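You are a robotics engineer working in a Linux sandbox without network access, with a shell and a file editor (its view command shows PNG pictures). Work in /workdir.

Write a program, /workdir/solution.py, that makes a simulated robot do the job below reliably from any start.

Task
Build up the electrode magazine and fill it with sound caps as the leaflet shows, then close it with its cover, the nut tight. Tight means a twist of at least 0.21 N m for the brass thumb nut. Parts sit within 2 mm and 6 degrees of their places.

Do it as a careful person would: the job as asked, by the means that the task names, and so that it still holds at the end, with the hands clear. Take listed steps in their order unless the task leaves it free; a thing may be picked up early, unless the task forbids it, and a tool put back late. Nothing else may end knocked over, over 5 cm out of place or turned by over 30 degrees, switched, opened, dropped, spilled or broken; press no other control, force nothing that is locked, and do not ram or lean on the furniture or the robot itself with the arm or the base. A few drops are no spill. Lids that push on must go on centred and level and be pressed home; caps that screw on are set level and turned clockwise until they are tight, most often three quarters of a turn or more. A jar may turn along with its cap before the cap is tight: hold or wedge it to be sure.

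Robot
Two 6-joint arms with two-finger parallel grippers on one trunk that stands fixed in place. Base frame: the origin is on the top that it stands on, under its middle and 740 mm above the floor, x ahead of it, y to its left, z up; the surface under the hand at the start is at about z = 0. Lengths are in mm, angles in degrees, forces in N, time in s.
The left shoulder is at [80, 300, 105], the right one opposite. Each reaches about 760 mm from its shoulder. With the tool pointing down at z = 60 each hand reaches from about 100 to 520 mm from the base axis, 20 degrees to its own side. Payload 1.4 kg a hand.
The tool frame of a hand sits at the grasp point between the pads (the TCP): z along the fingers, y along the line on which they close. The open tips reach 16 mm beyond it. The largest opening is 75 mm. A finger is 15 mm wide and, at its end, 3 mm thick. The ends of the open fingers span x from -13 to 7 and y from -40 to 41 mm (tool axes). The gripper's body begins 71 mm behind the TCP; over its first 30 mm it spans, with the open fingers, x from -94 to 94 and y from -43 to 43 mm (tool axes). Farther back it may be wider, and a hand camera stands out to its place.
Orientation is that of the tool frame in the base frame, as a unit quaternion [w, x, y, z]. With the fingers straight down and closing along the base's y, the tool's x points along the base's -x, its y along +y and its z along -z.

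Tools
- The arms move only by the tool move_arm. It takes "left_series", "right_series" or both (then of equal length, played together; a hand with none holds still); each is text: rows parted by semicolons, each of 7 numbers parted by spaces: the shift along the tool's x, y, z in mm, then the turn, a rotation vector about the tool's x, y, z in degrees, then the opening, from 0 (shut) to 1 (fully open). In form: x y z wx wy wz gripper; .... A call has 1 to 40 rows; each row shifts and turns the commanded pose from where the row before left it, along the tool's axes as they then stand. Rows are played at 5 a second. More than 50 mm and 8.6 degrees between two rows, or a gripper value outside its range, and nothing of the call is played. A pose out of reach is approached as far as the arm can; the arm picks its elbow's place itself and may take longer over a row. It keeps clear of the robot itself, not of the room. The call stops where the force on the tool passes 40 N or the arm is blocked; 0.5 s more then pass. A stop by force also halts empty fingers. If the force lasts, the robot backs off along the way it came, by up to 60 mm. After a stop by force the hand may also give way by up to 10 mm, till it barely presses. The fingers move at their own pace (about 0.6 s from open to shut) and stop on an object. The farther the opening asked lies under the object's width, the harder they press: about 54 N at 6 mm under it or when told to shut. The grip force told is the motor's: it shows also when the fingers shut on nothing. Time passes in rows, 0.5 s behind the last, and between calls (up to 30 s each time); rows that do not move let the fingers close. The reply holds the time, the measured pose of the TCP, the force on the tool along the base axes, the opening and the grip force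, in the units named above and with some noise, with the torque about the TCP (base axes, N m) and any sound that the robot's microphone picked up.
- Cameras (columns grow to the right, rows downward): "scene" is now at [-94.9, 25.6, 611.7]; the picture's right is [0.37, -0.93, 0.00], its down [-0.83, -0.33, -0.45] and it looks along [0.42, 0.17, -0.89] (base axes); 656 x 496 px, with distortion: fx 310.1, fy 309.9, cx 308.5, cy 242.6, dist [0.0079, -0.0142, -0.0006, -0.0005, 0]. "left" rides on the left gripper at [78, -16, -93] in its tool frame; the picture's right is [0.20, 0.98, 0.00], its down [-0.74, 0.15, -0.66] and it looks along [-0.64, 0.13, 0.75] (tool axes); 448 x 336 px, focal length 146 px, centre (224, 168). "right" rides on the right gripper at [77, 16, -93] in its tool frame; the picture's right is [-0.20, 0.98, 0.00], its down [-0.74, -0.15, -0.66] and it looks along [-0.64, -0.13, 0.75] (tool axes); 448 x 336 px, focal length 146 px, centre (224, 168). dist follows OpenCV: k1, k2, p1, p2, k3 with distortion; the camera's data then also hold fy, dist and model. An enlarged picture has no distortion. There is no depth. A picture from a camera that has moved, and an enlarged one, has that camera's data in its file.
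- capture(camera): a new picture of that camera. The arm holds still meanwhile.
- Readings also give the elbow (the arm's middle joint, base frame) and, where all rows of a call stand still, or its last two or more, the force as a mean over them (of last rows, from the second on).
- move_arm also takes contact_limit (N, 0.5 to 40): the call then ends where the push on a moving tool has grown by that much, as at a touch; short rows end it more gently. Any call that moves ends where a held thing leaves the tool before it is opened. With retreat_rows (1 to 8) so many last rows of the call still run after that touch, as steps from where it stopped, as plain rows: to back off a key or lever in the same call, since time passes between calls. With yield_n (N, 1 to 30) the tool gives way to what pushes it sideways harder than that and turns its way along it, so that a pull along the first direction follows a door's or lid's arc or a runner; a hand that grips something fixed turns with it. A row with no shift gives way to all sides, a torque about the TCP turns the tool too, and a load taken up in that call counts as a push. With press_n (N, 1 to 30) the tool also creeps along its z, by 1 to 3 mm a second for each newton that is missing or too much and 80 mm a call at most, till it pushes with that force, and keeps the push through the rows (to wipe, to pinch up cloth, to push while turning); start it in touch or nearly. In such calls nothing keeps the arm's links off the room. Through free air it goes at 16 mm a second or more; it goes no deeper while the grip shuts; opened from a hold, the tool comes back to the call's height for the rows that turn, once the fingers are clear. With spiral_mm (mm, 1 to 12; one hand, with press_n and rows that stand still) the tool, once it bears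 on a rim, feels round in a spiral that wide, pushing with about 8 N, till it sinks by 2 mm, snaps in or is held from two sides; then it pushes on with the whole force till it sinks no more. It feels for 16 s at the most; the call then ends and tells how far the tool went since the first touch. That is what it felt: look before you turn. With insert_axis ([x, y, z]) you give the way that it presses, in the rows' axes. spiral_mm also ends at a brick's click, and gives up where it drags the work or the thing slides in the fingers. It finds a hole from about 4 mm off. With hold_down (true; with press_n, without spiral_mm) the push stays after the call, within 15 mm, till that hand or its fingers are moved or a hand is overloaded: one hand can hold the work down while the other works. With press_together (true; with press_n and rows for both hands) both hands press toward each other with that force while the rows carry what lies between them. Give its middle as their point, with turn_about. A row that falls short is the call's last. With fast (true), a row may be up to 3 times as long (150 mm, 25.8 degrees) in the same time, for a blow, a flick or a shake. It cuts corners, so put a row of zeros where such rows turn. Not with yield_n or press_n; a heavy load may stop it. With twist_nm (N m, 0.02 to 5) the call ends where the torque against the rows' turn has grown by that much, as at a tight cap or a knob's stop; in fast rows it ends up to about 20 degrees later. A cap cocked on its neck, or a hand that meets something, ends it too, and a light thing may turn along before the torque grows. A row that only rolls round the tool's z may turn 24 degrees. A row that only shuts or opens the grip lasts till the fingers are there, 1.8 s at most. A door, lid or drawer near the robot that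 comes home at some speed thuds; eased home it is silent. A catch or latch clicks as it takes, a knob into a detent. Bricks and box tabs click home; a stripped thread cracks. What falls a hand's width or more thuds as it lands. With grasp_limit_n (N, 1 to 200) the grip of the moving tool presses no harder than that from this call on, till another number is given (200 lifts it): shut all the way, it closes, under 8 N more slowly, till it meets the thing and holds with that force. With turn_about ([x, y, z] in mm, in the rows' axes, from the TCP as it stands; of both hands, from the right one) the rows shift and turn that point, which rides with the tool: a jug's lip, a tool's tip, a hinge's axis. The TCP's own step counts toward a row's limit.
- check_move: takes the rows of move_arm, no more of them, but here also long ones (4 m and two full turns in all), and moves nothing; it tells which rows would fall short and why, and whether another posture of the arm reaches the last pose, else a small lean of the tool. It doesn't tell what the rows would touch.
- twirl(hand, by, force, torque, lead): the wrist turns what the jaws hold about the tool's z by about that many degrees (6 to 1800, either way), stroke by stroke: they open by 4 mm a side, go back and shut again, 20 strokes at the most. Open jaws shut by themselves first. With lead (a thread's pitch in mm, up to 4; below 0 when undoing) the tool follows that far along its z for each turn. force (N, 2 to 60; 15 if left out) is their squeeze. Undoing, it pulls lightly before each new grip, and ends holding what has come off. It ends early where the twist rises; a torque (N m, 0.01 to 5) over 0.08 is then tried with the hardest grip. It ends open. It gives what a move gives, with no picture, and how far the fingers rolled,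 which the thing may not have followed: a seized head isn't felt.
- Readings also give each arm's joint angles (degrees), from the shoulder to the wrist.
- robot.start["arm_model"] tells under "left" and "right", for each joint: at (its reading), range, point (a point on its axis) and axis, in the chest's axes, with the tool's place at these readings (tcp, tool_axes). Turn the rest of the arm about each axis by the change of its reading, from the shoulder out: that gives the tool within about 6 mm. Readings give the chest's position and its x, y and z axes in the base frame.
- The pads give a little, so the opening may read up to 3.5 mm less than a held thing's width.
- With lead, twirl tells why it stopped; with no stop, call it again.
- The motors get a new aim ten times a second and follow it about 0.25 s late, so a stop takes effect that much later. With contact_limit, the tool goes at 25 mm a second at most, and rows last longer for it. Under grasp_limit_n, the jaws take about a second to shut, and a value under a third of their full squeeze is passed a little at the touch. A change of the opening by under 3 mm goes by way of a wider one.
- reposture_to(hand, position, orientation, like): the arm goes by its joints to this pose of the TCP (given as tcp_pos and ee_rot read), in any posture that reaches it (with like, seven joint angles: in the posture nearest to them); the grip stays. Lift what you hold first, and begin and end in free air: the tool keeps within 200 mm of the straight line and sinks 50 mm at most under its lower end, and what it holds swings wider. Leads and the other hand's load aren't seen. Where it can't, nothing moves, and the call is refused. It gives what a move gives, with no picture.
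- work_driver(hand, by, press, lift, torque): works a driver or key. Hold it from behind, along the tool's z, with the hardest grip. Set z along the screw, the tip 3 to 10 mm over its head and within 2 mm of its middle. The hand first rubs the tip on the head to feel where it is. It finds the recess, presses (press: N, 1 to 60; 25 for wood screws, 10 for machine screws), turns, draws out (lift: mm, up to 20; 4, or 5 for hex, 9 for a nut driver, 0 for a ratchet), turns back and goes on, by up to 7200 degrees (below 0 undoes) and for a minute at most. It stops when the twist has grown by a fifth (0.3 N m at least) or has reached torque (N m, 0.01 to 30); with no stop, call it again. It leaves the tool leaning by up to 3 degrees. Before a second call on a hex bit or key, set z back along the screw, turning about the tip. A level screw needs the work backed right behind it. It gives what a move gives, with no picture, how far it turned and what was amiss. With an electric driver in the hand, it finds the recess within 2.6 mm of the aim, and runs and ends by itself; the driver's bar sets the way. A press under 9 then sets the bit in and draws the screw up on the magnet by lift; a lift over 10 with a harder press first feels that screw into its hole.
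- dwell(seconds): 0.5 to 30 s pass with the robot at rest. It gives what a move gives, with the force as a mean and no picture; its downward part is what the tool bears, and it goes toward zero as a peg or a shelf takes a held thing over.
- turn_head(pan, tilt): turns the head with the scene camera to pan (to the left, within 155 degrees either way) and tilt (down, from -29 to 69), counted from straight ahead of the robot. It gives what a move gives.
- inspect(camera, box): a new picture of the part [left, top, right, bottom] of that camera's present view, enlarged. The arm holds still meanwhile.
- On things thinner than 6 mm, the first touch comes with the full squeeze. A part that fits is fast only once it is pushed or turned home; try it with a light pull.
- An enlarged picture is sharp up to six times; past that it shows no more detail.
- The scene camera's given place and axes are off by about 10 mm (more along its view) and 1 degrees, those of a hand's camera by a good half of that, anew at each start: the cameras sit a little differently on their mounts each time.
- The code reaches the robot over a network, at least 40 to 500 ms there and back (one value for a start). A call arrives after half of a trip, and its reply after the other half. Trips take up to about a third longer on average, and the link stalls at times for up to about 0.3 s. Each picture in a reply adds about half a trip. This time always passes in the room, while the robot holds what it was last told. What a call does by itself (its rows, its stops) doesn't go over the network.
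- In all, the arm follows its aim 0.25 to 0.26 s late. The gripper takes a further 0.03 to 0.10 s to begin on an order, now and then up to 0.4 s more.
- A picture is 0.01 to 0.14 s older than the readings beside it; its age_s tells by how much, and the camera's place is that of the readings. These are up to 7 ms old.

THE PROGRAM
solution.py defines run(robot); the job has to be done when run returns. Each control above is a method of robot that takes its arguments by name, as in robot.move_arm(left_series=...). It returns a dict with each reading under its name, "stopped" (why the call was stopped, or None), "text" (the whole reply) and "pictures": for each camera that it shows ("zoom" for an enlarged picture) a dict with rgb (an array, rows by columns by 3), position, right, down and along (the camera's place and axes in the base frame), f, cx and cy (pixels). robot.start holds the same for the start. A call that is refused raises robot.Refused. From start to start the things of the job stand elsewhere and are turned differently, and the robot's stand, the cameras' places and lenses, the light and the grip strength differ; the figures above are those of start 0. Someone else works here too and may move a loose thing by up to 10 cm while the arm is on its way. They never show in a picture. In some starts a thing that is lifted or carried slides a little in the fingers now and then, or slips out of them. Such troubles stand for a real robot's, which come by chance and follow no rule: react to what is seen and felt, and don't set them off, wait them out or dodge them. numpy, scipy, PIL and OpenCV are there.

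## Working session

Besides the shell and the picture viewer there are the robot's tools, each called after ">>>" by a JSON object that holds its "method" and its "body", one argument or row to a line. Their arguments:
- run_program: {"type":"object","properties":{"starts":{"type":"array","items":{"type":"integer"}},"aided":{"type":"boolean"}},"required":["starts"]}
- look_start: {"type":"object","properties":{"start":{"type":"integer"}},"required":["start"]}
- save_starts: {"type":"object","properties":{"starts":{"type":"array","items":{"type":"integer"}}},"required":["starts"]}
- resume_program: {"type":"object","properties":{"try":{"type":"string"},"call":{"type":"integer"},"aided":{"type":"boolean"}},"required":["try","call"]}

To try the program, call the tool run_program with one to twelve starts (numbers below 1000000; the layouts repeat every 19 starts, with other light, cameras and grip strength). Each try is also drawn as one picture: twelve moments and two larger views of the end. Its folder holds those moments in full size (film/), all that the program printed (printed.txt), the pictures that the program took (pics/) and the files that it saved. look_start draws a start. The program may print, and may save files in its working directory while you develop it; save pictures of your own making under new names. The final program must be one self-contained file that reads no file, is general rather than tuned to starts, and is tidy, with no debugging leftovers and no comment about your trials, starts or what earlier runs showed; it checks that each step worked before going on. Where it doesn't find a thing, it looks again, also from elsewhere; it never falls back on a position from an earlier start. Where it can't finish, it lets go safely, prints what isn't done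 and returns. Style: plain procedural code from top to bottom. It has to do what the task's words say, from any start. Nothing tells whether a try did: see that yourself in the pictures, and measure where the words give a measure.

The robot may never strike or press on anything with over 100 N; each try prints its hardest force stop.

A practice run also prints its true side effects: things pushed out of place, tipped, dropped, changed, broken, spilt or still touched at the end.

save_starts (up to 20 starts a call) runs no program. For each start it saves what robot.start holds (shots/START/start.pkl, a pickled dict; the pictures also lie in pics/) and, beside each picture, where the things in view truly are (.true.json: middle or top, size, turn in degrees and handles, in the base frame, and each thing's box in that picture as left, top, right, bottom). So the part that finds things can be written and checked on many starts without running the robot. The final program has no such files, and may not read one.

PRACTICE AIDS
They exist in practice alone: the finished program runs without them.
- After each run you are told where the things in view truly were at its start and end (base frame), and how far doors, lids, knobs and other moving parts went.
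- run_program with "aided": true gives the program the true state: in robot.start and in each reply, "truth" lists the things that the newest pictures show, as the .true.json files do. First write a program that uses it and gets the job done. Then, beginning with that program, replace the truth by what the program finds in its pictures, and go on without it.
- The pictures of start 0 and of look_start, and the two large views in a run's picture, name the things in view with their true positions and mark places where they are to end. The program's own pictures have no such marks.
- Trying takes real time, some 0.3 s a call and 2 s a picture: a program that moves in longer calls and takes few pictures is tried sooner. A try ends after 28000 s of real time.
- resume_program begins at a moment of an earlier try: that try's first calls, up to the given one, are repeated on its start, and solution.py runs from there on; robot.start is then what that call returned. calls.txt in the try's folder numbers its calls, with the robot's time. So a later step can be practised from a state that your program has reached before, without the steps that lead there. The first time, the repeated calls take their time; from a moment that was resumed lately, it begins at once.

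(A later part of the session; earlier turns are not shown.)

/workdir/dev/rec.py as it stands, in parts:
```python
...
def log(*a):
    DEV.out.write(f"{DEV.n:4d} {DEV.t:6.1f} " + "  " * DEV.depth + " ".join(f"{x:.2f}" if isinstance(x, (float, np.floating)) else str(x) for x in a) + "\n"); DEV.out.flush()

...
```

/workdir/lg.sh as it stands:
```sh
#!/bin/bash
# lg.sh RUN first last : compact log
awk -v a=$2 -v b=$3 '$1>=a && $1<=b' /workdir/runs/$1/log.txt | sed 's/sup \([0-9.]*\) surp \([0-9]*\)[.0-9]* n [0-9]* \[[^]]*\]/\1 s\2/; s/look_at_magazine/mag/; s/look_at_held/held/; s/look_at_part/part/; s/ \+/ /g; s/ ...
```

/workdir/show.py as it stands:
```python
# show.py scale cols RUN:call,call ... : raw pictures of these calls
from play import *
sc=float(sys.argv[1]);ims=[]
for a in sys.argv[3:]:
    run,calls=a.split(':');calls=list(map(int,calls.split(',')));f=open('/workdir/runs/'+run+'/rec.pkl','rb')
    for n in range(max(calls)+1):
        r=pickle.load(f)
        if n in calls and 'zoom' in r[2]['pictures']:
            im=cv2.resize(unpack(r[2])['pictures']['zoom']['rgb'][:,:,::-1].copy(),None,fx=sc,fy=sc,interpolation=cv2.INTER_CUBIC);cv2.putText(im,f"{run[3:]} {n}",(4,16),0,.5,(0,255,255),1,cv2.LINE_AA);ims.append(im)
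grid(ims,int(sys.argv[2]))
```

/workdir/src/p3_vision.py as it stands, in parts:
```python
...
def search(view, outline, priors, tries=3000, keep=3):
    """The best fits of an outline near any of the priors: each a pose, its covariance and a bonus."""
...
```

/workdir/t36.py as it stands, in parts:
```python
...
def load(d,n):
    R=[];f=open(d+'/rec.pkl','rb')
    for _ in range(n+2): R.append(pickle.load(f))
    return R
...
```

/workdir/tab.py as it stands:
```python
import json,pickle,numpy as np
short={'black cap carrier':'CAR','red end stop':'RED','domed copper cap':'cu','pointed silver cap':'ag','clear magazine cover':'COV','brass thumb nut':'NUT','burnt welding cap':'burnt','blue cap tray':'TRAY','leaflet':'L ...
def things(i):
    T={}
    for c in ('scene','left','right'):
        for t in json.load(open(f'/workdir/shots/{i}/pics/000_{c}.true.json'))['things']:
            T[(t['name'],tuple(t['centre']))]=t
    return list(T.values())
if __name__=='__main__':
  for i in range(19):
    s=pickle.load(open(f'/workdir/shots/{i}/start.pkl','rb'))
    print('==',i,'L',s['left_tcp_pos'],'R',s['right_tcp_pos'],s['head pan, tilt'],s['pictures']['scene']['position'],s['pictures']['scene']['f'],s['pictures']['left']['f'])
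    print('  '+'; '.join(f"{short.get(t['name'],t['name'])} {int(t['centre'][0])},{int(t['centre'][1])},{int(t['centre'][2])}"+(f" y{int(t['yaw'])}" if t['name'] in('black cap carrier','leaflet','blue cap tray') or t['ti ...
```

```bash
cd /workdir && grep -E "survey ->|plan_grasp|approach ->|search_with_hands ->|set_down ->|travel|STOP|look_at_part" runs/031_start7/log.txt | awk '($1>600 && $1<880) || $1<70' | sed 's/ \+/ /g; s/surp [0-9.]* n [0-9]* \[[^]]*\]//' | cut -c1-630 | head -40; cat > /tmp/pl.sh <<'E'
E
```

```text
 64 62.2 survey -> True housing [ 390.9 -168.4 0. ] carrier [114 143 13] 1.00; cover [361 100 8] 1.00; copper [ 530 -393 15] 0.86; copper [ 228 -155 11] 0.85; copper [ 358 -308 11] 0.85; copper [ 260 -349 11] 0.85; copper [ 700 -435 11] 0.83; copper [ 497 -102 11] 0.82; nut [519 -15 9] 0.78; red [ 553 -119 11] 0.74; silver [285 -73 11] 0.60; silver [ 617 -360 15] 0.59; silver [ 642 -179 11] 0.55; burnt [ 527 -261 15] 0.54; burnt [ 559 -363 15] 0.53; silver [494 562 9] L 0.42; silver [804 252 9] L 0.40; silver [ 449 -272 9] L 0.39
 64 62.2 plan_grasp -> carrier [113.7 142.8 12.5] lean 0.00 right tilt 8.00 q [80.7 41.2 69.3 70.5 7.9 97.7]
 603 584.7 look_at_part -> sup 0.57  silver [ 617.6 -361.3 15. ] lean 0.00 true [623.0, -349.0, 16.0] tilt 0
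 603 584.7 approach -> there
 622 602.6 plan_grasp -> silver [800.5 250.8 8.5] lean 104.80 none
 622 602.6 plan_grasp -> silver [496.2 562. 8.8] lean 89.90 none
 676 662.2 search_with_hands -> ('silver', array([800.5, 250.8, 8.5]), 'lean', 104.8, np.float64(0.42)) ('silver', array([496.2, 562. , 8.8]), 'lean', 89.9, np.float64(0.4))
 676 662.2 plan_grasp -> silver [800.5 250.8 8.5] lean 104.80 none
 676 662.2 plan_grasp -> silver [496.2 562. 8.8] lean 89.90 none
 749 735.9 survey -> True housing [ 390.9 -168.4 0. ] cover [361 100 8] 1.00; nut [519 -15 9] 0.78; burnt [ 527 -260 15] 0.54; burnt [ 560 -363 15] 0.54; silver [801 252 9] L 0.42; silver [496 561 9] L 0.41
 749 735.9 plan_grasp -> silver [800.9 251.7 8.5] lean 104.90 none
 749 735.9 plan_grasp -> silver [495.9 561.2 8.8] lean 88.30 none
 754 743.8 plan_grasp -> silver [ 451.9 -274.3 9.3] lean 69.40 right tilt 5.00 q [-1.7 42.4 71.8 70.2 -6.1 42.3]
 754 743.8 search_with_hands -> ('silver', array([800.9, 251.7, 8.5]), 'lean', 104.9, np.float64(0.42)) ('silver', array([495.9, 561.2, 8.8]), 'lean', 88.3, np.float64(0.41)) ('silver', array([ 451.9, -274.3, 9.3]), 'lean', 69.4, np.float64(0.47))
 754 743.8 plan_grasp -> silver [ 451.9 -274.3 9.3] lean 69.40 right tilt 5.00 q [-1.7 42.4 71.8 70.2 -6.1 42.3]
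 758 749.3 look_at_part -> sup 0.34  silver [ 445.4 -281.1 8. ] lean 91.00 true [457.0, -266.0, 12.0] tilt 66
 758 749.3 approach -> moved
 758 749.3 plan_grasp -> silver [ 445.4 -281.1 8. ] lean 91.00 none
 758 749.3 plan_grasp -> silver [800.9 251.7 8.5] lean 104.90 none
 758 749.3 plan_grasp -> silver [495.9 561.2 8.8] lean 88.30 none
 800 792.7 search_with_hands -> ('silver', array([800.9, 251.7, 8.5]), 'lean', 104.9, np.float64(0.42)) ('silver', array([495.9, 561.2, 8.8]), 'lean', 88.3, np.float64(0.41)) ('silver', array([ 445.4, -281.1, 8. ]), 'lean', 91.0, np.float64(0.47))
 800 792.7 plan_grasp -> silver [ 445.4 -281.1 8. ] lean 91.00 none
 800 792.7 plan_grasp -> silver [800.9 251.7 8.5] lean 104.90 none
 800 792.7 plan_grasp -> silver [495.9 561.2 8.8] lean 88.30 none
 862 850.1 survey -> True housing [ 390.9 -168.4 0. ] cover [361 100 8] 1.00; nut [519 -15 9] 0.78; burnt [ 559 -363 15] 0.53; burnt [ 528 -261 15] 0.52; silver [496 561 9] L 0.41; silver [801 250 9] L 0.41; silver [ 448 -271 9] L 0.40
 862 850.1 plan_grasp -> silver [ 448.4 -271.2 8.8] lean 92.10 right tilt 25.00 q [ 8. 21.4 103.6 38.3 15.1 44. ]
 866 860.3 look_at_part -> sup 0.25  silver [ 461.5 -273.7 8.7] lean 92.10 true [457.0, -266.0, 12.0] tilt 66
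 866 860.3 approach -> moved
 866 860.3 plan_grasp -> silver [ 461.5 -273.7 8.7] lean 92.10 right tilt 40.00 q [ -4.9 16.6 114.9 21.3 -32.5 -43.4]
 870 865.2 look_at_part -> none silver [ 461.5 -273.7 8.7] lean 92.10 true [457.0, -266.0, 12.0] tilt 66
 872 867.0 look_at_part -> none silver [ 461.5 -273.7 8.7] lean 92.10 true [457.0, -266.0, 12.0] tilt 66
 873 869.1 approach -> lost
 873 869.1 plan_grasp -> silver [800.5 250.2 8.7] lean 104.90 none
 873 869.1 plan_grasp -> silver [495.7 561.1 8.8] lean 88.40 none
 873 869.1 plan_grasp -> silver [ 461.5 -273.7 8.7] lean 92.10 right tilt 25.00 q [ 0.3 23.3 100.9 38.5 -20.3 -42.9]
```

```bash
cd /workdir && python3 show.py 0.7 4 031_start4:296,298,417,419,421,425,428,589 031_start7:754,758,866,870; sed -n '/^== 7/,/^== 8/p' <(python3 tab.py) | head -2; python3 - <<'E'
import json,glob
for f in sorted(glob.glob('/workdir/shots/7/pics/*scene.true.json')):
    for t in json.load(open(f)): 
        if 'tray' in t['name'] or t.get('tilt',0)>10: print(t)
E
```

```text
== 7 L [399.9, 292.9, 114.9] R [398.5, -292.8, 122.5] [2.7, 56.9] [-81.8   3.7 619.6] 329.0 146.3
  CAR 113,148,13 y-132; TRAY 566,-318,5 y-45; NUT 520,-5,9; burnt 532,-250,14; COV 360,109,8; cu 266,-342,11; cu 498,-92,11; cu 707,-422,11; cu 231,-148,11; cu 536,-382,15; cu 363,-300,11; ag 646,-167,12; ag 457,-266,12 y30 TILT66; ag 287,-65,12; ag 623,-349,16; RED 555,-108,11Traceback (most recent call last):
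  File "<stdin>", line 4, in <module>
TypeError: string indices must be integers, not 'str'
```

View /workdir/pics/a.png

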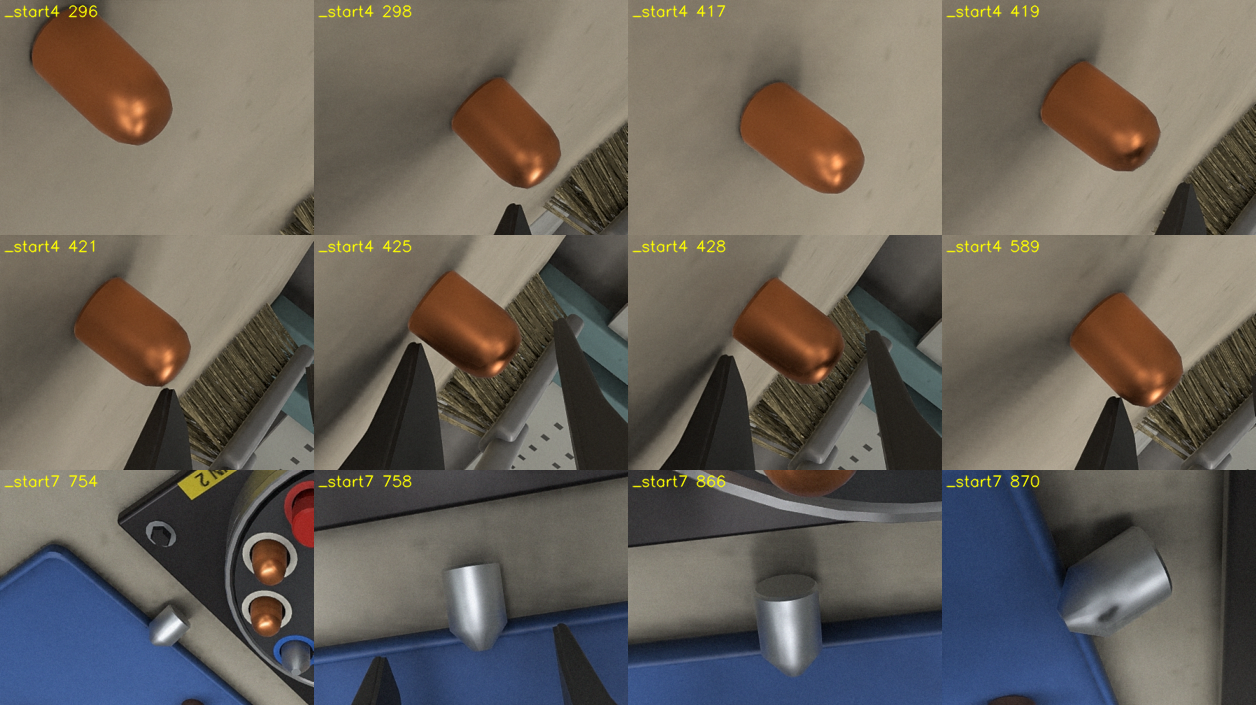

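```bash
cd /workdir && (python3 play.py 031_start4 296 299 4 0.7; cp pics/a.png pics/b.png) & cd /workdir; ./lg.sh 031_start1 717 742 200 | cut -c1-200;  ./lg.sh 031_start1 858 892 200 | cut -c1-250; wait; python3 show.py 0.7 4 031_start1:378,380,733,737,741,745,749,798
```

```text
 717 1022.1 part -> 0.66 s0 silver [188.2 -16.8 8.5] lean 89.90 true [185, -28, 8] tilt 90
 717 1022.1 approach -> there
 717 1022.1 grip right
 719 1026.4 move_tool -> True [12 45] miss [ 0.9 -0.5 -1.1]
 720 1026.4 held -> 0.60 s0 rel [ 74. -172.3 52.9] lean 90.17 open 14.40 true [185, -28, 52] tilt 90
 720 1026.4 grip -> True
 720 1026.4 seat_part right
 720 1026.4 set_down right
 723 1032.0 held -> 0.91 s0 rel [ 3.1 -192.7 46. ] lean 8.24 open 14.40 true [264, 2, 55] tilt 9
 724 1034.7 move_tool -> True [20 8 2] miss [ 0.1 -2.4 6.8]
 727 1040.0 lower -> 10.70
 727 1040.0 let_go right
 729 1044.0 move_tool -> True [12 25 45] miss [ 0. -0.4 0. ]
 729 1044.0 let_go -> True
 729 1044.0 set_down -> True
 729 1044.0 seat_part -> True
 729 1044.0 plan_grasp -> silver [264. 16. 11.] lean 0.00 right tilt 16.00 q [ 58.2 16.6 107.8 36.1 0.2 3.4]
 729 1044.0 approach right
 733 1050.2 part -> 0.50 s13 silver [245.3 17. 9.2] lean 87.90 true [243, 5, 8] tilt 90
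 733 1050.2 approach -> moved
 733 1050.2 plan_grasp -> silver [245.3 17. 9.2] lean 87.90 right tilt 45.00 q [ 76.2 20.9 107.6 49.8 44.2 93.5]
 733 1050.2 approach right
 737 1057.7 part -> 0.55 s2 silver [248.7 15.9 8.6] lean 89.30 true [243, 5, 8] tilt 90
 737 1057.7 approach -> moved
 737 1057.7 plan_grasp -> silver [248.7 15.9 8.6] lean 89.30 right tilt 35.00 q [ 41.1 42.1 85.3 69.5 -29.7 53.6]
 737 1057.7 approach right
 741 1065.5 part -> 0.57 s3 silver [243.9 16.7 9.3] lean 88.40 true [243, 5, 8] tilt 90
 741 1065.5 approach -> moved
 741 1065.5 plan_grasp -> silver [243.9 16.7 9.3] lean 88.40 right tilt 45.00 q [ 76.4 21.9 106.2 52.3 44.1 96.4]
 741 1065.5 approach right
 858 1258.5 is_seen_seated -> 0.45 s3 cover true [265, -190, 57] tilt 0
 858 1258.5 seat_part -> True
 858 1258.5 plan_grasp -> nut [ 159.8 -248.8 9. ] lean 0.00 right tilt 0.00 q [ 12.2 -33.5 150.8 59.3 -0.2 37.4]
 860 1269.5 approach right
 863 1278.0 STOPPED move_arm stopped in row 31 (right hand): the arm was blocked (arm near the robot's body); the commanded pose is now the measured one [0.7, 0.1, 0.3] [-1.6, -0.2, -2.6]
 863 1278.0 travel -> False
 863 1278.0 approach -> moved
 863 1278.0 plan_grasp -> nut [ 159.8 -248.8 9. ] lean 0.00 right tilt 0.00 q [ 18.3 -31.2 149.8 58. -0.3 23.6]
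 863 1278.0 approach right
 867 1281.5 part -> 0.53 s0 nut [ 159. -250.1 9. ] lean 0.00 true [150, -258, 9] tilt 0
 868 1284.2 move_tool -> True [30 16] miss [-0.9 -0.1 -0.9]
 869 1284.2 part -> 0.51 s0 nut [ 158.9 -249.9 9. ] lean 0.00 true [150, -258, 9] tilt 0
 870 1286.5 move_tool -> True [6] miss [-0.7 -0. -0. ]
 871 1286.5 part -> 0.49 s0 nut [ 158.9 -249.8 9. ] lean 0.00 true [150, -258, 9] tilt 0
 873 1290.2 aim -> 6.87
 874 1291.9 lower -> 0.61
 875 1291.9 part -> 0.51 s0 nut [ 158.2 -249.9 9.1] lean 0.00 true [150, -258, 9] tilt 0
 876 1294.4 aim -> 2.29
 876 1294.4 lower -> 0.96
 877 1294.4 part -> 0.52 s0 nut [ 157.9 -250.1 9.2] lean 0.00 true [150, -258, 9] tilt 0
 877 1294.4 approach -> there
 877 1294.4 grip right
 879 1298.7 move_tool -> True [12 45] miss [ 0.6 0. -0.1]
 880 1298.7 held -> 0.48 s0 rel [116. 69.2 45. ] lean 1.12 open 30.90 true [150, -258, 54] tilt 1
 880 1298.7 grip -> True
 880 1298.7 seat_part right
 880 1298.7 start_thread right
 880 1298.7 line_up right
 881 1298.7 CHECK_MOVE ["right hand would fall short: row 4, 5, 6, 7, 8, 9, 10, 11, 12, 13, 14, 15, 16, 17, 18, 19, 20, 21 (row 4: the arm would meet the robot's body; short by 4.0 mm and 5.0 degrees;
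 881 1298.7 travel -> False
 881 1298.7 line_up -> False
 881 1298.7 start_thread -> False
 881 1298.7 seat_part -> False
 881 1298.7 set_down right
 884 1303.0 held -> 0.67 s0 rel [ 1. -195.4 46. ] lean 1.17 open 30.90 true [264, 5, 55] tilt 1
 885 1305.7 move_tool -> True [20 8 2] miss [0.4 0.6 0.1]
 888 1310.1 lower -> 1.48
 888 1310.1 let_go right
 890 1313.8 move_tool -> True [12 25 45] miss [ 0.7 0.2 -1.9]
 890 1313.8 let_go -> True
 890 1313.8 set_down -> True
 892 1324.4 survey
3
```

View /workdir/pics/a.png

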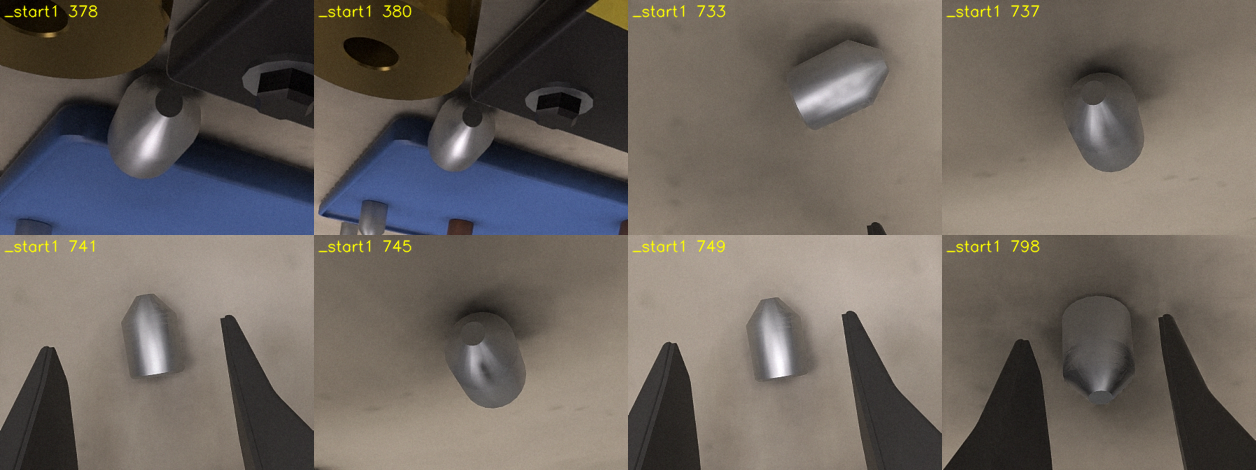

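View /workdir/pics/b.png

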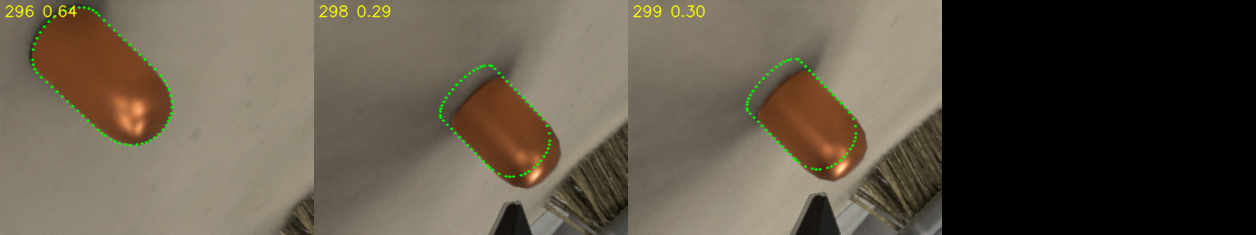

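```bash
cd /workdir && cat > rd.py <<'E'
# rd.py RUN first last : readings of calls
from play import *
run,a,b=sys.argv[1],int(sys.argv[2]),int(sys.argv[3]);f=open('/workdir/runs/'+run+'/rec.pkl','rb')
for n in range(b+1):
    name,k,r=pickle.load(f)
    if n>=a and name in('move_arm','reposture_to') and not isinstance(r,str):
        h='left' if 'left_series' in k or k.get('hand')=='left' else 'right'
        print(n,name,len(k.get(h+'_series','').split(';')),r[h+'_tcp_pos'],r[h+'_joint angles'],'F',r[h+'_contact_force'],'T',r[h+'_torque'],r[h+'_opening'],(r['stopped'] or '')[:90])
E
python3 rd.py 031_start1 720 729; grep -h -B3 -A1 "lower -> [3-9]\.\|lower -> [1-9][0-9]" runs/031*/log.txt | grep -B3 let_go | grep lower | wc -l; for s in 1 3 4 7 8 9 10 12 14 15 16 17; do grep -B1 " let_go [lr]" runs/031_start$s/log.txt | grep "lower ->" | awk -v s=$s '{printf "%s@%s:%s ",s,$1,$NF}'; done; echo; ./lg.sh 031_start14 177 252 200 | cut -c1-170 | grep -v "aim\|line_up [lr]" | head -60
```

```text
722 move_arm 19 [240.5, 17.0, 63.5] [82.8, 29.5, 0.0, 98.2, 61.8, 130.4, -69.9] F [0.2, -7.9, 0.0] T [0.2, 0.1, -0.06] 14.4 
724 move_arm 6 [239.5, 14.6, 26.7] [83.1, 33.5, 0.0, 101.9, 55.2, 131.0, -69.5] F [-0.3, -0.3, 7.2] T [0.04, 0.55, 0.22] 14.4 
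725 move_arm 4 [239.4, 13.6, 26.5] [83.0, 33.6, 0.0, 101.7, 55.7, 130.9, -69.7] F [0.4, -7.6, 8.5] T [0.58, 0.82, 0.23] 14.4 
726 move_arm 5 [239.1, 13.8, 26.6] [83.1, 33.7, 0.0, 101.6, 55.8, 131.0, -69.7] F [0.7, -6.4, 7.1] T [0.49, 0.75, 0.17] 14.4 
727 move_arm 5 [239.3, 14.1, 26.9] [83.1, 34.0, 0.0, 101.0, 56.6, 131.0, -69.7] F [-0.9, -7.7, 8.4] T [0.57, 0.89, 0.15] 14.4 
728 move_arm 2 [239.4, 12.2, 29.0] [83.1, 33.9, 0.0, 101.0, 57.5, 131.2, -69.7] F [0.4, 1.7, 0.8] T [-0.09, -0.01, 0.03] 24.3 
729 move_arm 7 [241.1, 11.4, 73.9] [82.8, 29.8, 0.0, 96.4, 66.6, 131.2, -69.8] F [0.4, -0.6, -4.3] T [0.08, 0.02, 0.03] 24.3 
8
1@701:2.62 1@727:10.70 1@786:2.32 1@888:1.48 4@1118:1.07 4@1178:1.45 4@1264:1.70 7@137:2.12 7@456:1.57 7@562:1.88 7@1239:1.65 8@315:4.17 8@540:3.20 8@564:2.26 8@723:2.60 9@328:0.98 9@693:1.90 10@491:2.25 12@157:1.62 12@186:27.04 12@537:1.68 12@704:2.89 14@259:5.05 14@547:5.73 14@643:1.60 15@440:2.54 15@569:1.87 16@271:3.65 16@356:1.77 16@511:2.00 16@733:2.24 16@872:2.22 17@438:2.17 17@468:1.21 17@492:29.02 17@541:1.33 17@737:2.38 17@797:1.73 
 177 200.7 part -> 0.65 s0 copper [ 261.8 -199.2 11.2] lean 0.00 true [267, -195, 11] tilt 0
 177 200.7 approach -> there
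 177 200.7 grip left
 179 204.2 move_tool -> True [12 45] miss [ 0.3 0.8 -0.7]
 180 204.2 held -> 0.87 s0 rel [-164.8 262. 43.7] lean 7.30 open 14.30 true [269, -199, 53] tilt 5
 180 204.2 grip -> True
 180 204.2 seat_part left
 180 204.2 put_in left
 183 207.0 mag -> 0.67 s1 rel [-35.9 43.1 54.2] lean 0.23 open 14.30 true [331, 46, 64] tilt 3
 184 207.0 held -> 0.68 s0 rel [-36. 43.1 54.2] lean 0.63 open 14.30 true [331, 46, 64] tilt 2
 186 209.3 mag -> 0.63 s1 rel [-38.5 44.8 39.1] lean 1.47 open 14.30 true [332, 44, 49] tilt 0
 189 212.2 held -> 0.67 s0 rel [-38.9 44.9 39.4] lean 2.75 open 14.30 true [332, 44, 49] tilt 0
 189 212.2 line_up -> True
 192 217.0 lower -> 4.25
 193 217.0 mag -> 0.63 s1 rel [-37.6 44.4 29.2] lean 1.17 open 14.30 true [331, 45, 40] tilt 2
 193 217.0 learn_from_touch -> rel [-33.6 45.1 31.9] lean 1.17 open 14.30 true [331, 45, 40] tilt 2
 194 219.0 move_tool -> True [ 5. 12. 19.] miss [-0. 0.6 -1.2]
 197 220.7 mag -> 0.62 s3 rel [-36.3 44.8 51. ] lean 0.31 open 14.30 true [333, 43, 58] tilt 3
 198 220.7 held -> 0.60 s8 rel [-36.7 44.8 51. ] lean 3.44 open 14.30 true [333, 43, 58] tilt 3
 200 222.6 mag -> 0.65 s0 rel [-38.5 44.5 36.6] lean 0.88 open 14.30 true [335, 41, 44] tilt 6
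 201 222.6 held -> 0.52 s3 rel [-38.8 44.5 36.6] lean 2.86 open 14.30 true [335, 41, 44] tilt 6
 201 222.6 line_up -> True
 204 228.0 lower -> 11.02
 205 228.0 mag -> 0.66 s1 rel [-39.5 44.3 36.4] lean 2.24 open 14.30 true [336, 41, 44] tilt 6
 205 228.0 learn_from_touch -> rel [-39.5 44.3 36.4] lean 2.24 open 14.30 true [336, 41, 44] tilt 6
 206 229.7 move_tool -> True [ 5. 8.4 11.8] miss [ 0. 0.5 -2. ]
 209 231.3 mag -> 0.71 s0 rel [-39.3 44. 53.6] lean 0.28 open 14.30 true [336, 41, 60] tilt 8
 210 231.3 held -> 0.50 s3 rel [-39.6 43.9 53.7] lean 2.69 open 14.30 true [336, 41, 60] tilt 8
 212 233.4 mag -> 0.67 s1 rel [-41.1 43.9 40.3] lean 1.57 open 14.30 true [337, 40, 47] tilt 9
 215 236.3 mag -> 0.68 s0 rel [-39.3 43.9 40.3] lean 1.17 open 14.30 true [336, 41, 47] tilt 10
 216 236.3 held -> 0.59 s2 rel [-39.6 43.9 40.3] lean 2.85 open 14.30 true [336, 41, 47] tilt 10
 216 236.3 line_up -> True
 219 241.9 lower -> 12.05
 220 241.9 mag -> 0.68 s0 rel [-39.8 43.6 37.4] lean 1.45 open 14.30 true [336, 41, 44] tilt 11
 220 241.9 learn_from_touch -> rel [-39.8 43.6 37.4] lean 1.45 open 14.30 true [336, 41, 44] tilt 11
 221 243.6 move_tool -> True [ 5. 7.9 10.7] miss [ 1.7 -0.8 -0.2]
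 224 245.2 mag -> 0.69 s1 rel [-37.1 44.1 52. ] lean 0.07 open 14.30 true [335, 43, 58] tilt 13
 225 245.2 held -> 0.62 s1 rel [-37.3 44.2 52. ] lean 1.83 open 14.30 true [335, 43, 58] tilt 13
 227 247.1 mag -> 0.67 s6 rel [-38. 43.8 38. ] lean 0.94 open 14.30 true [335, 42, 44] tilt 13
 230 250.0 held -> 0.52 s1 rel [-38.6 45.1 38.1] lean 2.54 open 14.30 true [335, 42, 44] tilt 13
 230 250.0 line_up -> True
 233 254.8 lower -> 7.06
 234 254.8 mag -> 0.67 s3 rel [-36. 44.8 32.1] lean 1.07 open 14.30 true [333, 43, 39] tilt 15
 234 254.8 learn_from_touch -> rel [-36.1 44.8 31.9] lean 1.07 open 14.30 true [333, 43, 39] tilt 15
 235 256.7 move_tool -> True [ 5. 10.5 16. ] miss [-0.4 0.3 -0. ]
 238 258.3 mag -> 0.71 s0 rel [-38.8 44.8 54.1] lean 0.24 open 14.30 true [336, 41, 60] tilt 16
 239 258.3 held -> 0.60 s0 rel [-38.8 44.7 54. ] lean 0.51 open 14.30 true [336, 41, 60] tilt 16
 241 260.6 mag -> 0.71 s0 rel [-37.6 44.6 36.9] lean 1.00 open 14.30 true [335, 42, 43] tilt 15
 244 263.5 mag -> 0.69 s0 rel [-37.9 44.6 37.1] lean 1.04 open 14.30 true [335, 42, 43] tilt 15
 247 266.4 held -> 0.55 s0 rel [-38.7 44.8 37.5] lean 2.20 open 14.30 true [335, 41, 44] tilt 15
 247 266.4 line_up -> True
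 250 271.2 lower -> 6.96
 251 271.2 mag -> 0.69 s1 rel [-36.4 44.9 32.1] lean 1.04 open 14.30 true [334, 43, 39] tilt 16
 251 271.2 learn_from_touch -> rel [-36.5 44.9 31.9] lean 1.04 open 14.30 true [334, 43, 39] tilt 16
 252 273.1 move_tool -> True [ 5. 10.5 16. ] miss [ 0.1 0.3 -2.5]
 252 273.1 put_in -> False
 252 273.1 seat_part -> False
 252 273.1 set_down left
```

```bash
cd /workdir && cat > t61.py <<'E'
import re,glob,sys
for d in sorted(glob.glob(f'/workdir/runs/{sys.argv[1]}_start*'),key=lambda d:int(d.split('start')[-1])):
    L=open(d+'/log.txt').read().split('\n');kind='';out=[]
    for i,l in enumerate(L):
        if 'plan_grasp' in l and 'none' not in l: kind=l.split()[4];tilt=float(l.split('tilt')[1].split()[0])
        if 'line_up -> True' in l and kind in('copper','silver','red'):
            m=next(x for x in L[i+1:i+5] if 'look_at_magazine' in x)
            z=float(re.search(r'rel \[(.*?)\]',m).group(1).split()[2]);t=re.search(r'true \[(.*?)\] tilt (\d+)',m)
            tz=float(t.group(1).split(',')[2])-(12 if kind=='silver' else 11) if t else 0
            out.append(f"{kind[0]}{tilt:.0f}:{z-24:.1f}/{tz-24:.0f}"+(f"@{m.split()[0]}" if z>28.8 else ''))
    print(d.split('start')[-1],' '.join(out))
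E
python3 t61.py 031;  ./lg.sh 031_start14 488 541 200 | cut -c1-150 | head -40; ./lg.sh 031_start7 95 140 200 | cut -c1-190 | grep -v aim | head -40
```

```text
1 r8:0.0/1 c0:2.3/3 c16:3.8/3 c16:4.8/5 c16:2.9/3 c16:3.0/3 c0:3.3/5 s16:3.4/3 s16:2.1/2 s0:3.7/3 s16:0.9/1
3 r8:0.6/1 c20:2.0/3 c8:2.3/2 c0:2.4/3 c0:3.3/3 c0:2.8/3 c8:2.4/3 s16:3.6/3 s16:2.3/2 s16:3.3/3 s16:2.3/2
4 r16:-0.3/0 c16:3.1/3 c24:2.5/2 c16:3.3/3 c16:4.7/4 c24:3.3/3 s16:3.9/3 s16:2.5/2 s16:2.1/2 s16:2.8/2
7 r24:1.9/3 c16:1.2/1 c16:4.1/4 c16:2.6/3 c8:4.1/5 c24:4.1/4 c16:3.3/3 s16:2.7/2 s16:1.9/2 s31:2.3/1
8 r8:-0.3/0 c8:2.5/2 c8:3.7/4 c16:5.5/5@245 c16:10.9/8@259 c16:5.1/5@276 c16:10.8/8@291 c16:5.1/5@307 c20:3.0/4 c8:3.5/4 c8:2.7/3 c8:2.3/3 s8:2.3/2 s8:2.6/2 s0:3.9/3 s16:2.5/2
9 c8:2.2/3 c16:4.5/4 c8:3.1/3 c0:2.0/2 c24:2.8/2 c31:2.3/2 s8:2.9/2 s16:3.5/3 s16:2.5/2 s24:3.7/3
10 r24:0.9/1 c16:3.6/4 c16:3.3/3 c24:4.0/4 c24:3.8/4 c24:2.4/2 c31:1.2/1 s16:1.0/1 s16:2.4/2 s16:1.4/1 s16:4.4/4
12 r16:0.5/1 c8:4.1/5 c8:1.7/3 c10:2.7/4 c16:3.6/4 c16:2.7/3 c31:2.7/2 s16:1.4/1 s31:1.8/1 s16:3.0/3 s31:4.4/4
14 r16:-0.1/0 c8:3.5/4 c24:5.2/5@193 c24:12.4/9@205 c24:13.4/9@220 c24:8.1/4@234 c24:8.1/4@251 c31:4.3/4 c24:4.0/4 c16:2.9/3 c16:4.1/4 c24:6.9/6@518 c24:5.6/4@535 c8:2.9/3 s16:3.6/3 s16:1.7/1
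15 r16:1.0/1 c8:2.5/3 c16:2.9/3 c8:2.7/3 c16:4.1/4 c24:2.4/2 c16:5.0/5@334 c16:11.5/8@349 c16:4.4/5 s8:2.7/3 s16:1.8/1 s16:3.6/3 s24:2.5/2
16 r8:2.9/4 c16:4.9/5@155 c31:5.1/5@202 c31:5.4/5@214 c31:11.0/9@229 c31:12.1/9@243 c31:12.2/9@263 c8:2.0/3 c8:2.5/4 c16:4.4/5 c16:3.4/4 c8:3.3/4 s16:2.6/2 s8:2.0/2 s16:3.2/3 s8:3.4/3
17 r24:1.2/1 c8:3.5/4 c16:1.4/2 c24:3.6/3 c8:4.3/5 c10:4.3/4 c16:3.5/3 s16:2.7/2 s16:1.9/2 s16:3.6/3 s31:2.9/2
 488 557.0 part -> 0.64 s0 copper [ -52.2 -141.7 11.1] lean 0.00 true [-48, -137, 11] tilt 0
 488 557.0 approach -> there
 488 557.0 grip right
 490 560.6 move_tool -> True [12 45] miss [ 1.1 -0.7 -0.2]
 491 560.6 held -> 0.88 s1 rel [100.7 443.7 46.2] lean 1.75 open 14.30 true [-48, -138, 56] tilt 1
 491 560.6 grip -> True
 491 560.6 seat_part right
 491 560.6 put_in right
 491 560.6 line_up right
 494 567.6 mag -> 0.73 s2 rel [ 49.1 -33.1 64.4] lean 1.49 open 14.30 true [325, 160, 76] tilt 0
 495 567.6 held -> 0.89 s0 rel [ 48.9 -32.8 64.7] lean 2.02 open 14.30 true [325, 160, 75] tilt 0
 497 570.2 mag -> 0.69 s1 rel [ 49.6 -29.9 38. ] lean 0.66 open 14.30 true [322, 158, 49] tilt 1
 505 581.1 aim -> 1.91
 506 581.1 mag -> 0.69 s0 rel [ 50.1 -32.6 38.7] lean 1.27 open 14.30 true [324, 160, 49] tilt 0
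 513 591.2 aim -> 0.88
 514 591.2 held -> 0.61 s0 rel [ 49.8 -30.8 41.1] lean 1.28 open 14.30 true [323, 159, 52] tilt 1
 514 591.2 line_up -> True
 517 596.4 lower -> 5.55
 518 596.4 mag -> 0.70 s0 rel [ 49.2 -30. 30.9] lean 0.24 open 14.30 true [323, 158, 41] tilt 2
 518 596.4 learn_from_touch -> rel [ 49. -28.7 31.9] lean 0.24 open 14.30 true [323, 158, 41] tilt 2
 519 598.2 move_tool -> True [ 5. 11.1 17.2] miss [ 0.2 -0.4 -4.5]
 519 598.2 line_up right
 522 599.8 mag -> 0.72 s0 rel [ 49.2 -29.4 55.4] lean 0.29 open 14.30 true [323, 159, 65] tilt 2
 523 599.8 held -> 0.73 s0 rel [ 49.2 -29.5 55.4] lean 0.66 open 14.30 true [323, 159, 65] tilt 2
 525 602.4 mag -> 0.71 s0 rel [ 48.4 -27.2 38.4] lean 0.21 open 14.30 true [322, 157, 48] tilt 2
 529 608.1 aim -> 4.89
 530 608.1 mag -> 0.69 s0 rel [ 49.7 -31.9 39.6] lean 1.28 open 14.30 true [325, 161, 49] tilt 1
 530 608.1 aim -> 0.06
 531 608.1 held -> 0.69 s0 rel [ 49.7 -32. 39.6] lean 2.29 open 14.30 true [325, 161, 49] tilt 1
 531 608.1 line_up -> True
 534 613.3 lower -> 4.57
 535 613.3 mag -> 0.70 s1 rel [ 49. -30.3 29.6] lean 1.14 open 14.30 true [324, 160, 39] tilt 2
 535 613.3 learn_from_touch -> rel [ 48.6 -27.4 31.9] lean 1.14 open 14.30 true [324, 160, 39] tilt 2
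 536 615.2 move_tool -> True [ 5. 11.7 18.5] miss [ 0. -1.1 -1. ]
 536 615.2 line_up right
 539 616.7 mag -> 0.70 s0 rel [ 49.5 -30.4 55.7] lean 0.15 open 14.30 true [326, 162, 63] tilt 3
 540 616.7 held -> 0.64 s6 rel [ 49.5 -30.5 55.2] lean 2.96 open 14.30 true [326, 162, 63] tilt 3
 540 616.7 line_up -> False
 540 616.7 put_in -> False
 540 616.7 seat_part -> False
 96 102.9 move_tool -> True [12 45] miss [ 1.4 1.5 -14.2]
 97 102.9 held -> 0.82 s1 rel [ -21.1 -417.2 31.1] lean 3.16 open 34.60 true [114, 152, 42] tilt 3
 97 102.9 grip -> True
 97 102.9 seat_part right
 97 102.9 put_in right
 97 102.9 line_up right
 100 107.1 mag -> 0.81 s1 rel [ 1.3 0.4 95. ] lean 0.22 open 33.90 true [393, -158, 106] tilt 14
 101 107.1 held -> none rel [ 1.2 0.4 94.9] lean 0.21 open 33.90 true [393, -158, 106] tilt 14
 102 107.1 held -> 0.84 s10 rel [-2.9 -1.2 94.2] lean 14.16 open 33.90 true [393, -158, 106] tilt 14
 104 109.2 mag -> 0.80 s6 rel [-15.6 2.3 82.3] lean 5.32 open 33.90 true [405, -150, 94] tilt 5
 105 109.2 mag -> 0.80 s1 rel [-15.9 2.4 82.9] lean 5.42 open 33.90 true [405, -149, 95] tilt 5
 106 109.2 mag -> 0.79 s0 rel [-15.8 2.3 82.9] lean 5.41 open 33.90 true [405, -150, 95] tilt 5
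 109 111.1 mag -> 0.83 s3 rel [-39. 9.1 93.6] lean 9.20 open 33.90 true [425, -138, 105] tilt 9
 110 111.1 held -> 0.84 s0 rel [-39. 9.2 93.7] lean 9.18 open 33.90 true [425, -138, 105] tilt 9
 112 113.4 mag -> 0.79 s2 rel [-14.4 2.9 79.2] lean 4.16 open 33.90 true [404, -151, 91] tilt 4
 113 113.4 mag -> 0.80 s0 rel [-14.3 2.9 79.2] lean 4.17 open 33.90 true [404, -151, 91] tilt 4
 114 113.4 mag -> 0.79 s0 rel [-14.3 2.9 79.2] lean 4.17 open 33.90 true [404, -151, 91] tilt 4
 117 115.3 mag -> 0.85 s2 rel [-39.6 9.4 94.9] lean 9.21 open 33.90 true [426, -138, 106] tilt 9
 118 115.3 held -> 0.84 s0 rel [-39.5 9.4 94.8] lean 9.19 open 33.90 true [426, -138, 106] tilt 9
 120 117.6 mag -> 0.79 s3 rel [-12.9 2.4 78.9] lean 3.79 open 33.90 true [403, -151, 90] tilt 3
 121 117.6 mag -> 0.80 s0 rel [-12.9 2.4 78.9] lean 3.79 open 33.90 true [403, -151, 90] tilt 3
 122 117.6 mag -> 0.79 s0 rel [-12.9 2.4 78.9] lean 3.80 open 33.90 true [403, -151, 90] tilt 3
 125 119.5 mag -> 0.86 s1 rel [-37. 10.2 95.6] lean 9.05 open 33.90 true [425, -140, 107] tilt 9
 126 119.5 held -> 0.84 s0 rel [-37. 10.2 95.6] lean 9.04 open 33.90 true [425, -140, 107] tilt 9
 128 121.8 mag -> 0.78 s1 rel [-8.7 2.7 78.5] lean 3.29 open 33.90 true [400, -154, 90] tilt 3
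 129 121.8 mag -> 0.78 s0 rel [-8.7 2.7 78.6] lean 3.30 open 33.90 true [400, -154, 90] tilt 3
 130 121.8 mag -> 0.78 s0 rel [-8.7 2.7 78.6] lean 3.30 open 33.90 true [400, -154, 90] tilt 3
 130 121.8 line_up -> False
 130 121.8 put_in -> False
 130 121.8 seat_part -> False
 130 121.8 set_down right
 133 125.3 held -> 0.83 s0 rel [215.8 174.2 42.7] lean 0.17 open 33.90 true [362, -433, 55] tilt 0
 134 127.2 move_tool -> True [20 8 2] miss [ 0.6 -1.5 1.2]
 137 130.7 lower -> 2.12
 137 130.7 let_go right
 139 133.8 move_tool -> True [12 25 45] miss [-4. 0.7 0.3]
 139 133.8 let_go -> True
 139 133.8 set_down -> True
 140 141.6 survey
```

```bash
cd /workdir && ./lg.sh 031_start12 126 197 220 | cut -c1-220 | grep -v "aim\|line_up [lr]\|let_go\| grip [lr]\|approach [lr]"; python3 rd.py 031_start12 176 187
```

```text
 126 139.1 mag -> 0.70 s1 rel [58.8 0.2 24.5] lean 1.39 open 17.30 true [330, 179, 36] tilt 2
 126 139.1 put_in -> True
 128 142.4 move_tool -> True [12 25 45] miss [-4.8 1.7 -1.1]
 129 142.4 is_seen_seated -> 0.73 s0 red true [330, 179, 35] tilt 0
 129 142.4 seat_part -> True
 129 142.4 plan_grasp -> copper [463.3 80.2 8.6] lean 85.00 left tilt 10.00 q [-31.1 46.5 62. 60.3 0.3 12. ]
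 133 146.5 part -> 0.67 s3 copper [463.5 78.3 8.1] lean 93.40 true [467, 69, 8] tilt 90
 133 146.5 approach -> moved
 133 146.5 plan_grasp -> copper [463.5 78.3 8.1] lean 93.40 left tilt 10.00 q [-31.3 46. 62.9 59.9 1. 16. ]
 137 149.3 part -> 0.68 s1 copper [465. 77.8 8.5] lean 88.00 true [467, 69, 8] tilt 90
 138 151.3 move_tool -> True [30 16] miss [-0.1 -0.4 1.1]
 139 151.3 part -> 0.66 s0 copper [465.2 77.6 8.3] lean 88.20 true [467, 69, 8] tilt 90
 140 153.0 move_tool -> True [6] miss [-1.7 1.3 -2.2]
 141 153.0 part -> 0.64 s0 copper [465. 78.3 7.9] lean 87.90 true [467, 69, 8] tilt 90
 146 159.8 lower -> 1.47
 147 159.8 part -> 0.63 s2 copper [464.8 78.3 8.1] lean 94.00 true [467, 69, 8] tilt 90
 147 159.8 approach -> there
 149 163.4 move_tool -> True [12 45] miss [-0.2 0.4 -0.2]
 150 163.4 held -> 0.87 s0 rel [-104. -18.1 53.8] lean 93.05 open 14.60 true [466, 69, 53] tilt 90
 150 163.4 grip -> True
 150 163.4 seat_part left
 150 163.4 set_down left
 153 166.5 held -> 0.87 s0 rel [ 171.1 -123.7 52.5] lean 90.32 open 14.60 true [334, 333, 52] tilt 87
 154 168.4 move_tool -> True [20 8 2] miss [-0.3 0.1 0.4]
 157 172.0 lower -> 1.62
 159 176.1 move_tool -> True [12 25 45] miss [-0.4 -0.2 1.5]
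 159 176.1 set_down -> True
 159 176.1 seat_part -> True
 159 176.1 plan_grasp -> copper [334.1 341.2 8. ] lean 90.00 left tilt 30.00 q [ -4.5 2.6 126.7 45.3 -32. -82.6]
 163 183.6 part -> 0.76 s1 copper [333.5 340.9 7.8] lean 90.80 true [337, 332, 8] tilt 90
 164 185.6 move_tool -> True [30 16] miss [-1.4 -0. -0.6]
 165 185.6 part -> 0.79 s0 copper [333.4 341.1 7.6] lean 90.50 true [337, 332, 8] tilt 90
 166 187.2 move_tool -> True [6] miss [-0.8 0.7 0.1]
 167 187.2 part -> 0.79 s0 copper [333.5 341.5 7.8] lean 90.10 true [337, 332, 8] tilt 90
 170 191.3 lower -> -0.67
 171 191.3 part -> 0.80 s0 copper [333.4 341.4 7.8] lean 90.00 true [337, 332, 8] tilt 90
 171 191.3 approach -> there
 173 194.7 move_tool -> True [12 45] miss [-0.3 0. -0.4]
 174 194.7 held -> 0.81 s0 rel [ 169.6 -124. 52.6] lean 90.24 open 14.60 true [335, 332, 52] tilt 90
 174 194.7 grip -> True
 174 194.7 seat_part left
 174 194.7 set_down left
 177 198.9 held -> 0.89 s0 rel [ 167.5 -124. 43.5] lean 15.18 open 14.60 true [340, 339, 54] tilt 15
 178 200.6 STOPPED move_arm stopped in row 6 (left hand): the force on the tool passed its limit at 40 N (the readings are from after the stop); the commanded pose is now the measured one [0.3, 1.5, 1.2] [-0.1, -0.9, 0.1
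 178 200.6 move_tool -> False [20 8 2] miss [-2.4 -3. 11.5]
 182 208.9 held -> 0.92 s0 rel [ 286.5 -176.4 44.3] lean 14.89 open 14.60 true [292, 465, 55] tilt 15
 183 210.9 move_tool -> True [20 8 2] miss [-2.3 0. 11.6]
 186 216.1 lower -> 27.04
 187 218.3 MOVE_ARM ["left hand out of reach, approached as far as the arm can: row 1 (row 1: the arm can't take that pose from this posture; short by 0.0 mm and 4.0 degrees)", "left joints allow a turn about the tool's 
 189 221.1 move_tool -> True [12 25 45] miss [ 0.8 -0.7 -1.6]
 189 221.1 set_down -> True
 189 221.1 seat_part -> True
 189 221.1 plan_grasp -> copper [288. 472. 11.] lean 0.00 left tilt 8.00 q [ 34.5 7.9 118.9 43.8 -3. -1.6]
 193 226.8 part -> none copper [288. 472. 11.] lean 0.00 true [240, 396, 11] tilt 0
 195 228.8 part -> none copper [288. 472. 11.] lean 0.00 true [240, 396, 11] tilt 0
 196 230.9 move_tool -> True [12 30] miss [0.9 0.2 1.8]
 196 230.9 approach -> lost
 197 236.3 survey
176 move_arm 16 [330.0, 347.2, 53.1] [-40.9, 12.1, 0.0, 126.6, 53.0, 49.0, 72.9] F [-0.1, -1.4, 2.8] T [0.02, 0.22, 0.06] 14.6 
178 move_arm 6 [327.7, 344.6, 25.3] [-41.0, 16.9, 0.0, 129.2, 47.4, 48.4, 73.0] F [0.3, 1.5, 1.2] T [0.34, 0.13, 0.02] 14.6 stopped in row 6 (left hand): the force on the tool passed its limit at 40 N (the readings
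179 reposture_to 1 [327.6, 344.4, 25.3] [-41.0, 16.9, 0.0, 129.2, 47.4, 48.4, 73.0] F [1.1, -0.1, 0.4] T [0.24, 0.02, 0.07] 14.6 
181 move_arm 34 [293.1, 455.2, 67.7] [-0.9, 8.2, 0.0, 131.0, 48.2, 137.3, -79.2] F [0.3, 0.8, 1.2] T [-0.11, -0.09, 0.08] 14.6 
183 move_arm 6 [291.6, 454.9, 39.0] [-0.3, 13.3, 0.0, 134.4, 40.4, 138.9, -78.7] F [-2.7, -1.1, 14.0] T [-1.43, -0.11, -0.48] 14.6 
184 move_arm 5 [292.9, 455.8, 41.1] [-0.1, 14.4, 0.0, 133.4, 42.1, 139.9, -78.8] F [-7.1, -1.0, 17.7] T [-2.15, -0.69, -0.48] 14.6 
185 move_arm 6 [295.7, 454.7, 44.6] [0.4, 15.9, 0.0, 131.8, 44.6, 141.3, -78.6] F [-6.5, -2.6, 20.2] T [-2.37, -0.64, -0.46] 14.6 
186 move_arm 6 [300.7, 453.9, 49.9] [1.3, 18.0, 0.0, 129.9, 47.7, 143.6, -78.5] F [-6.5, -3.7, 22.9] T [-2.88, -0.65, -0.42] 14.3 
187 move_arm 2 [298.4, 453.2, 54.2] [1.5, 17.5, 0.0, 129.7, 49.7, 143.7, -78.6] F [0.5, -0.4, 0.1] T [0.01, 0.16, 0.0] 24.5 
```

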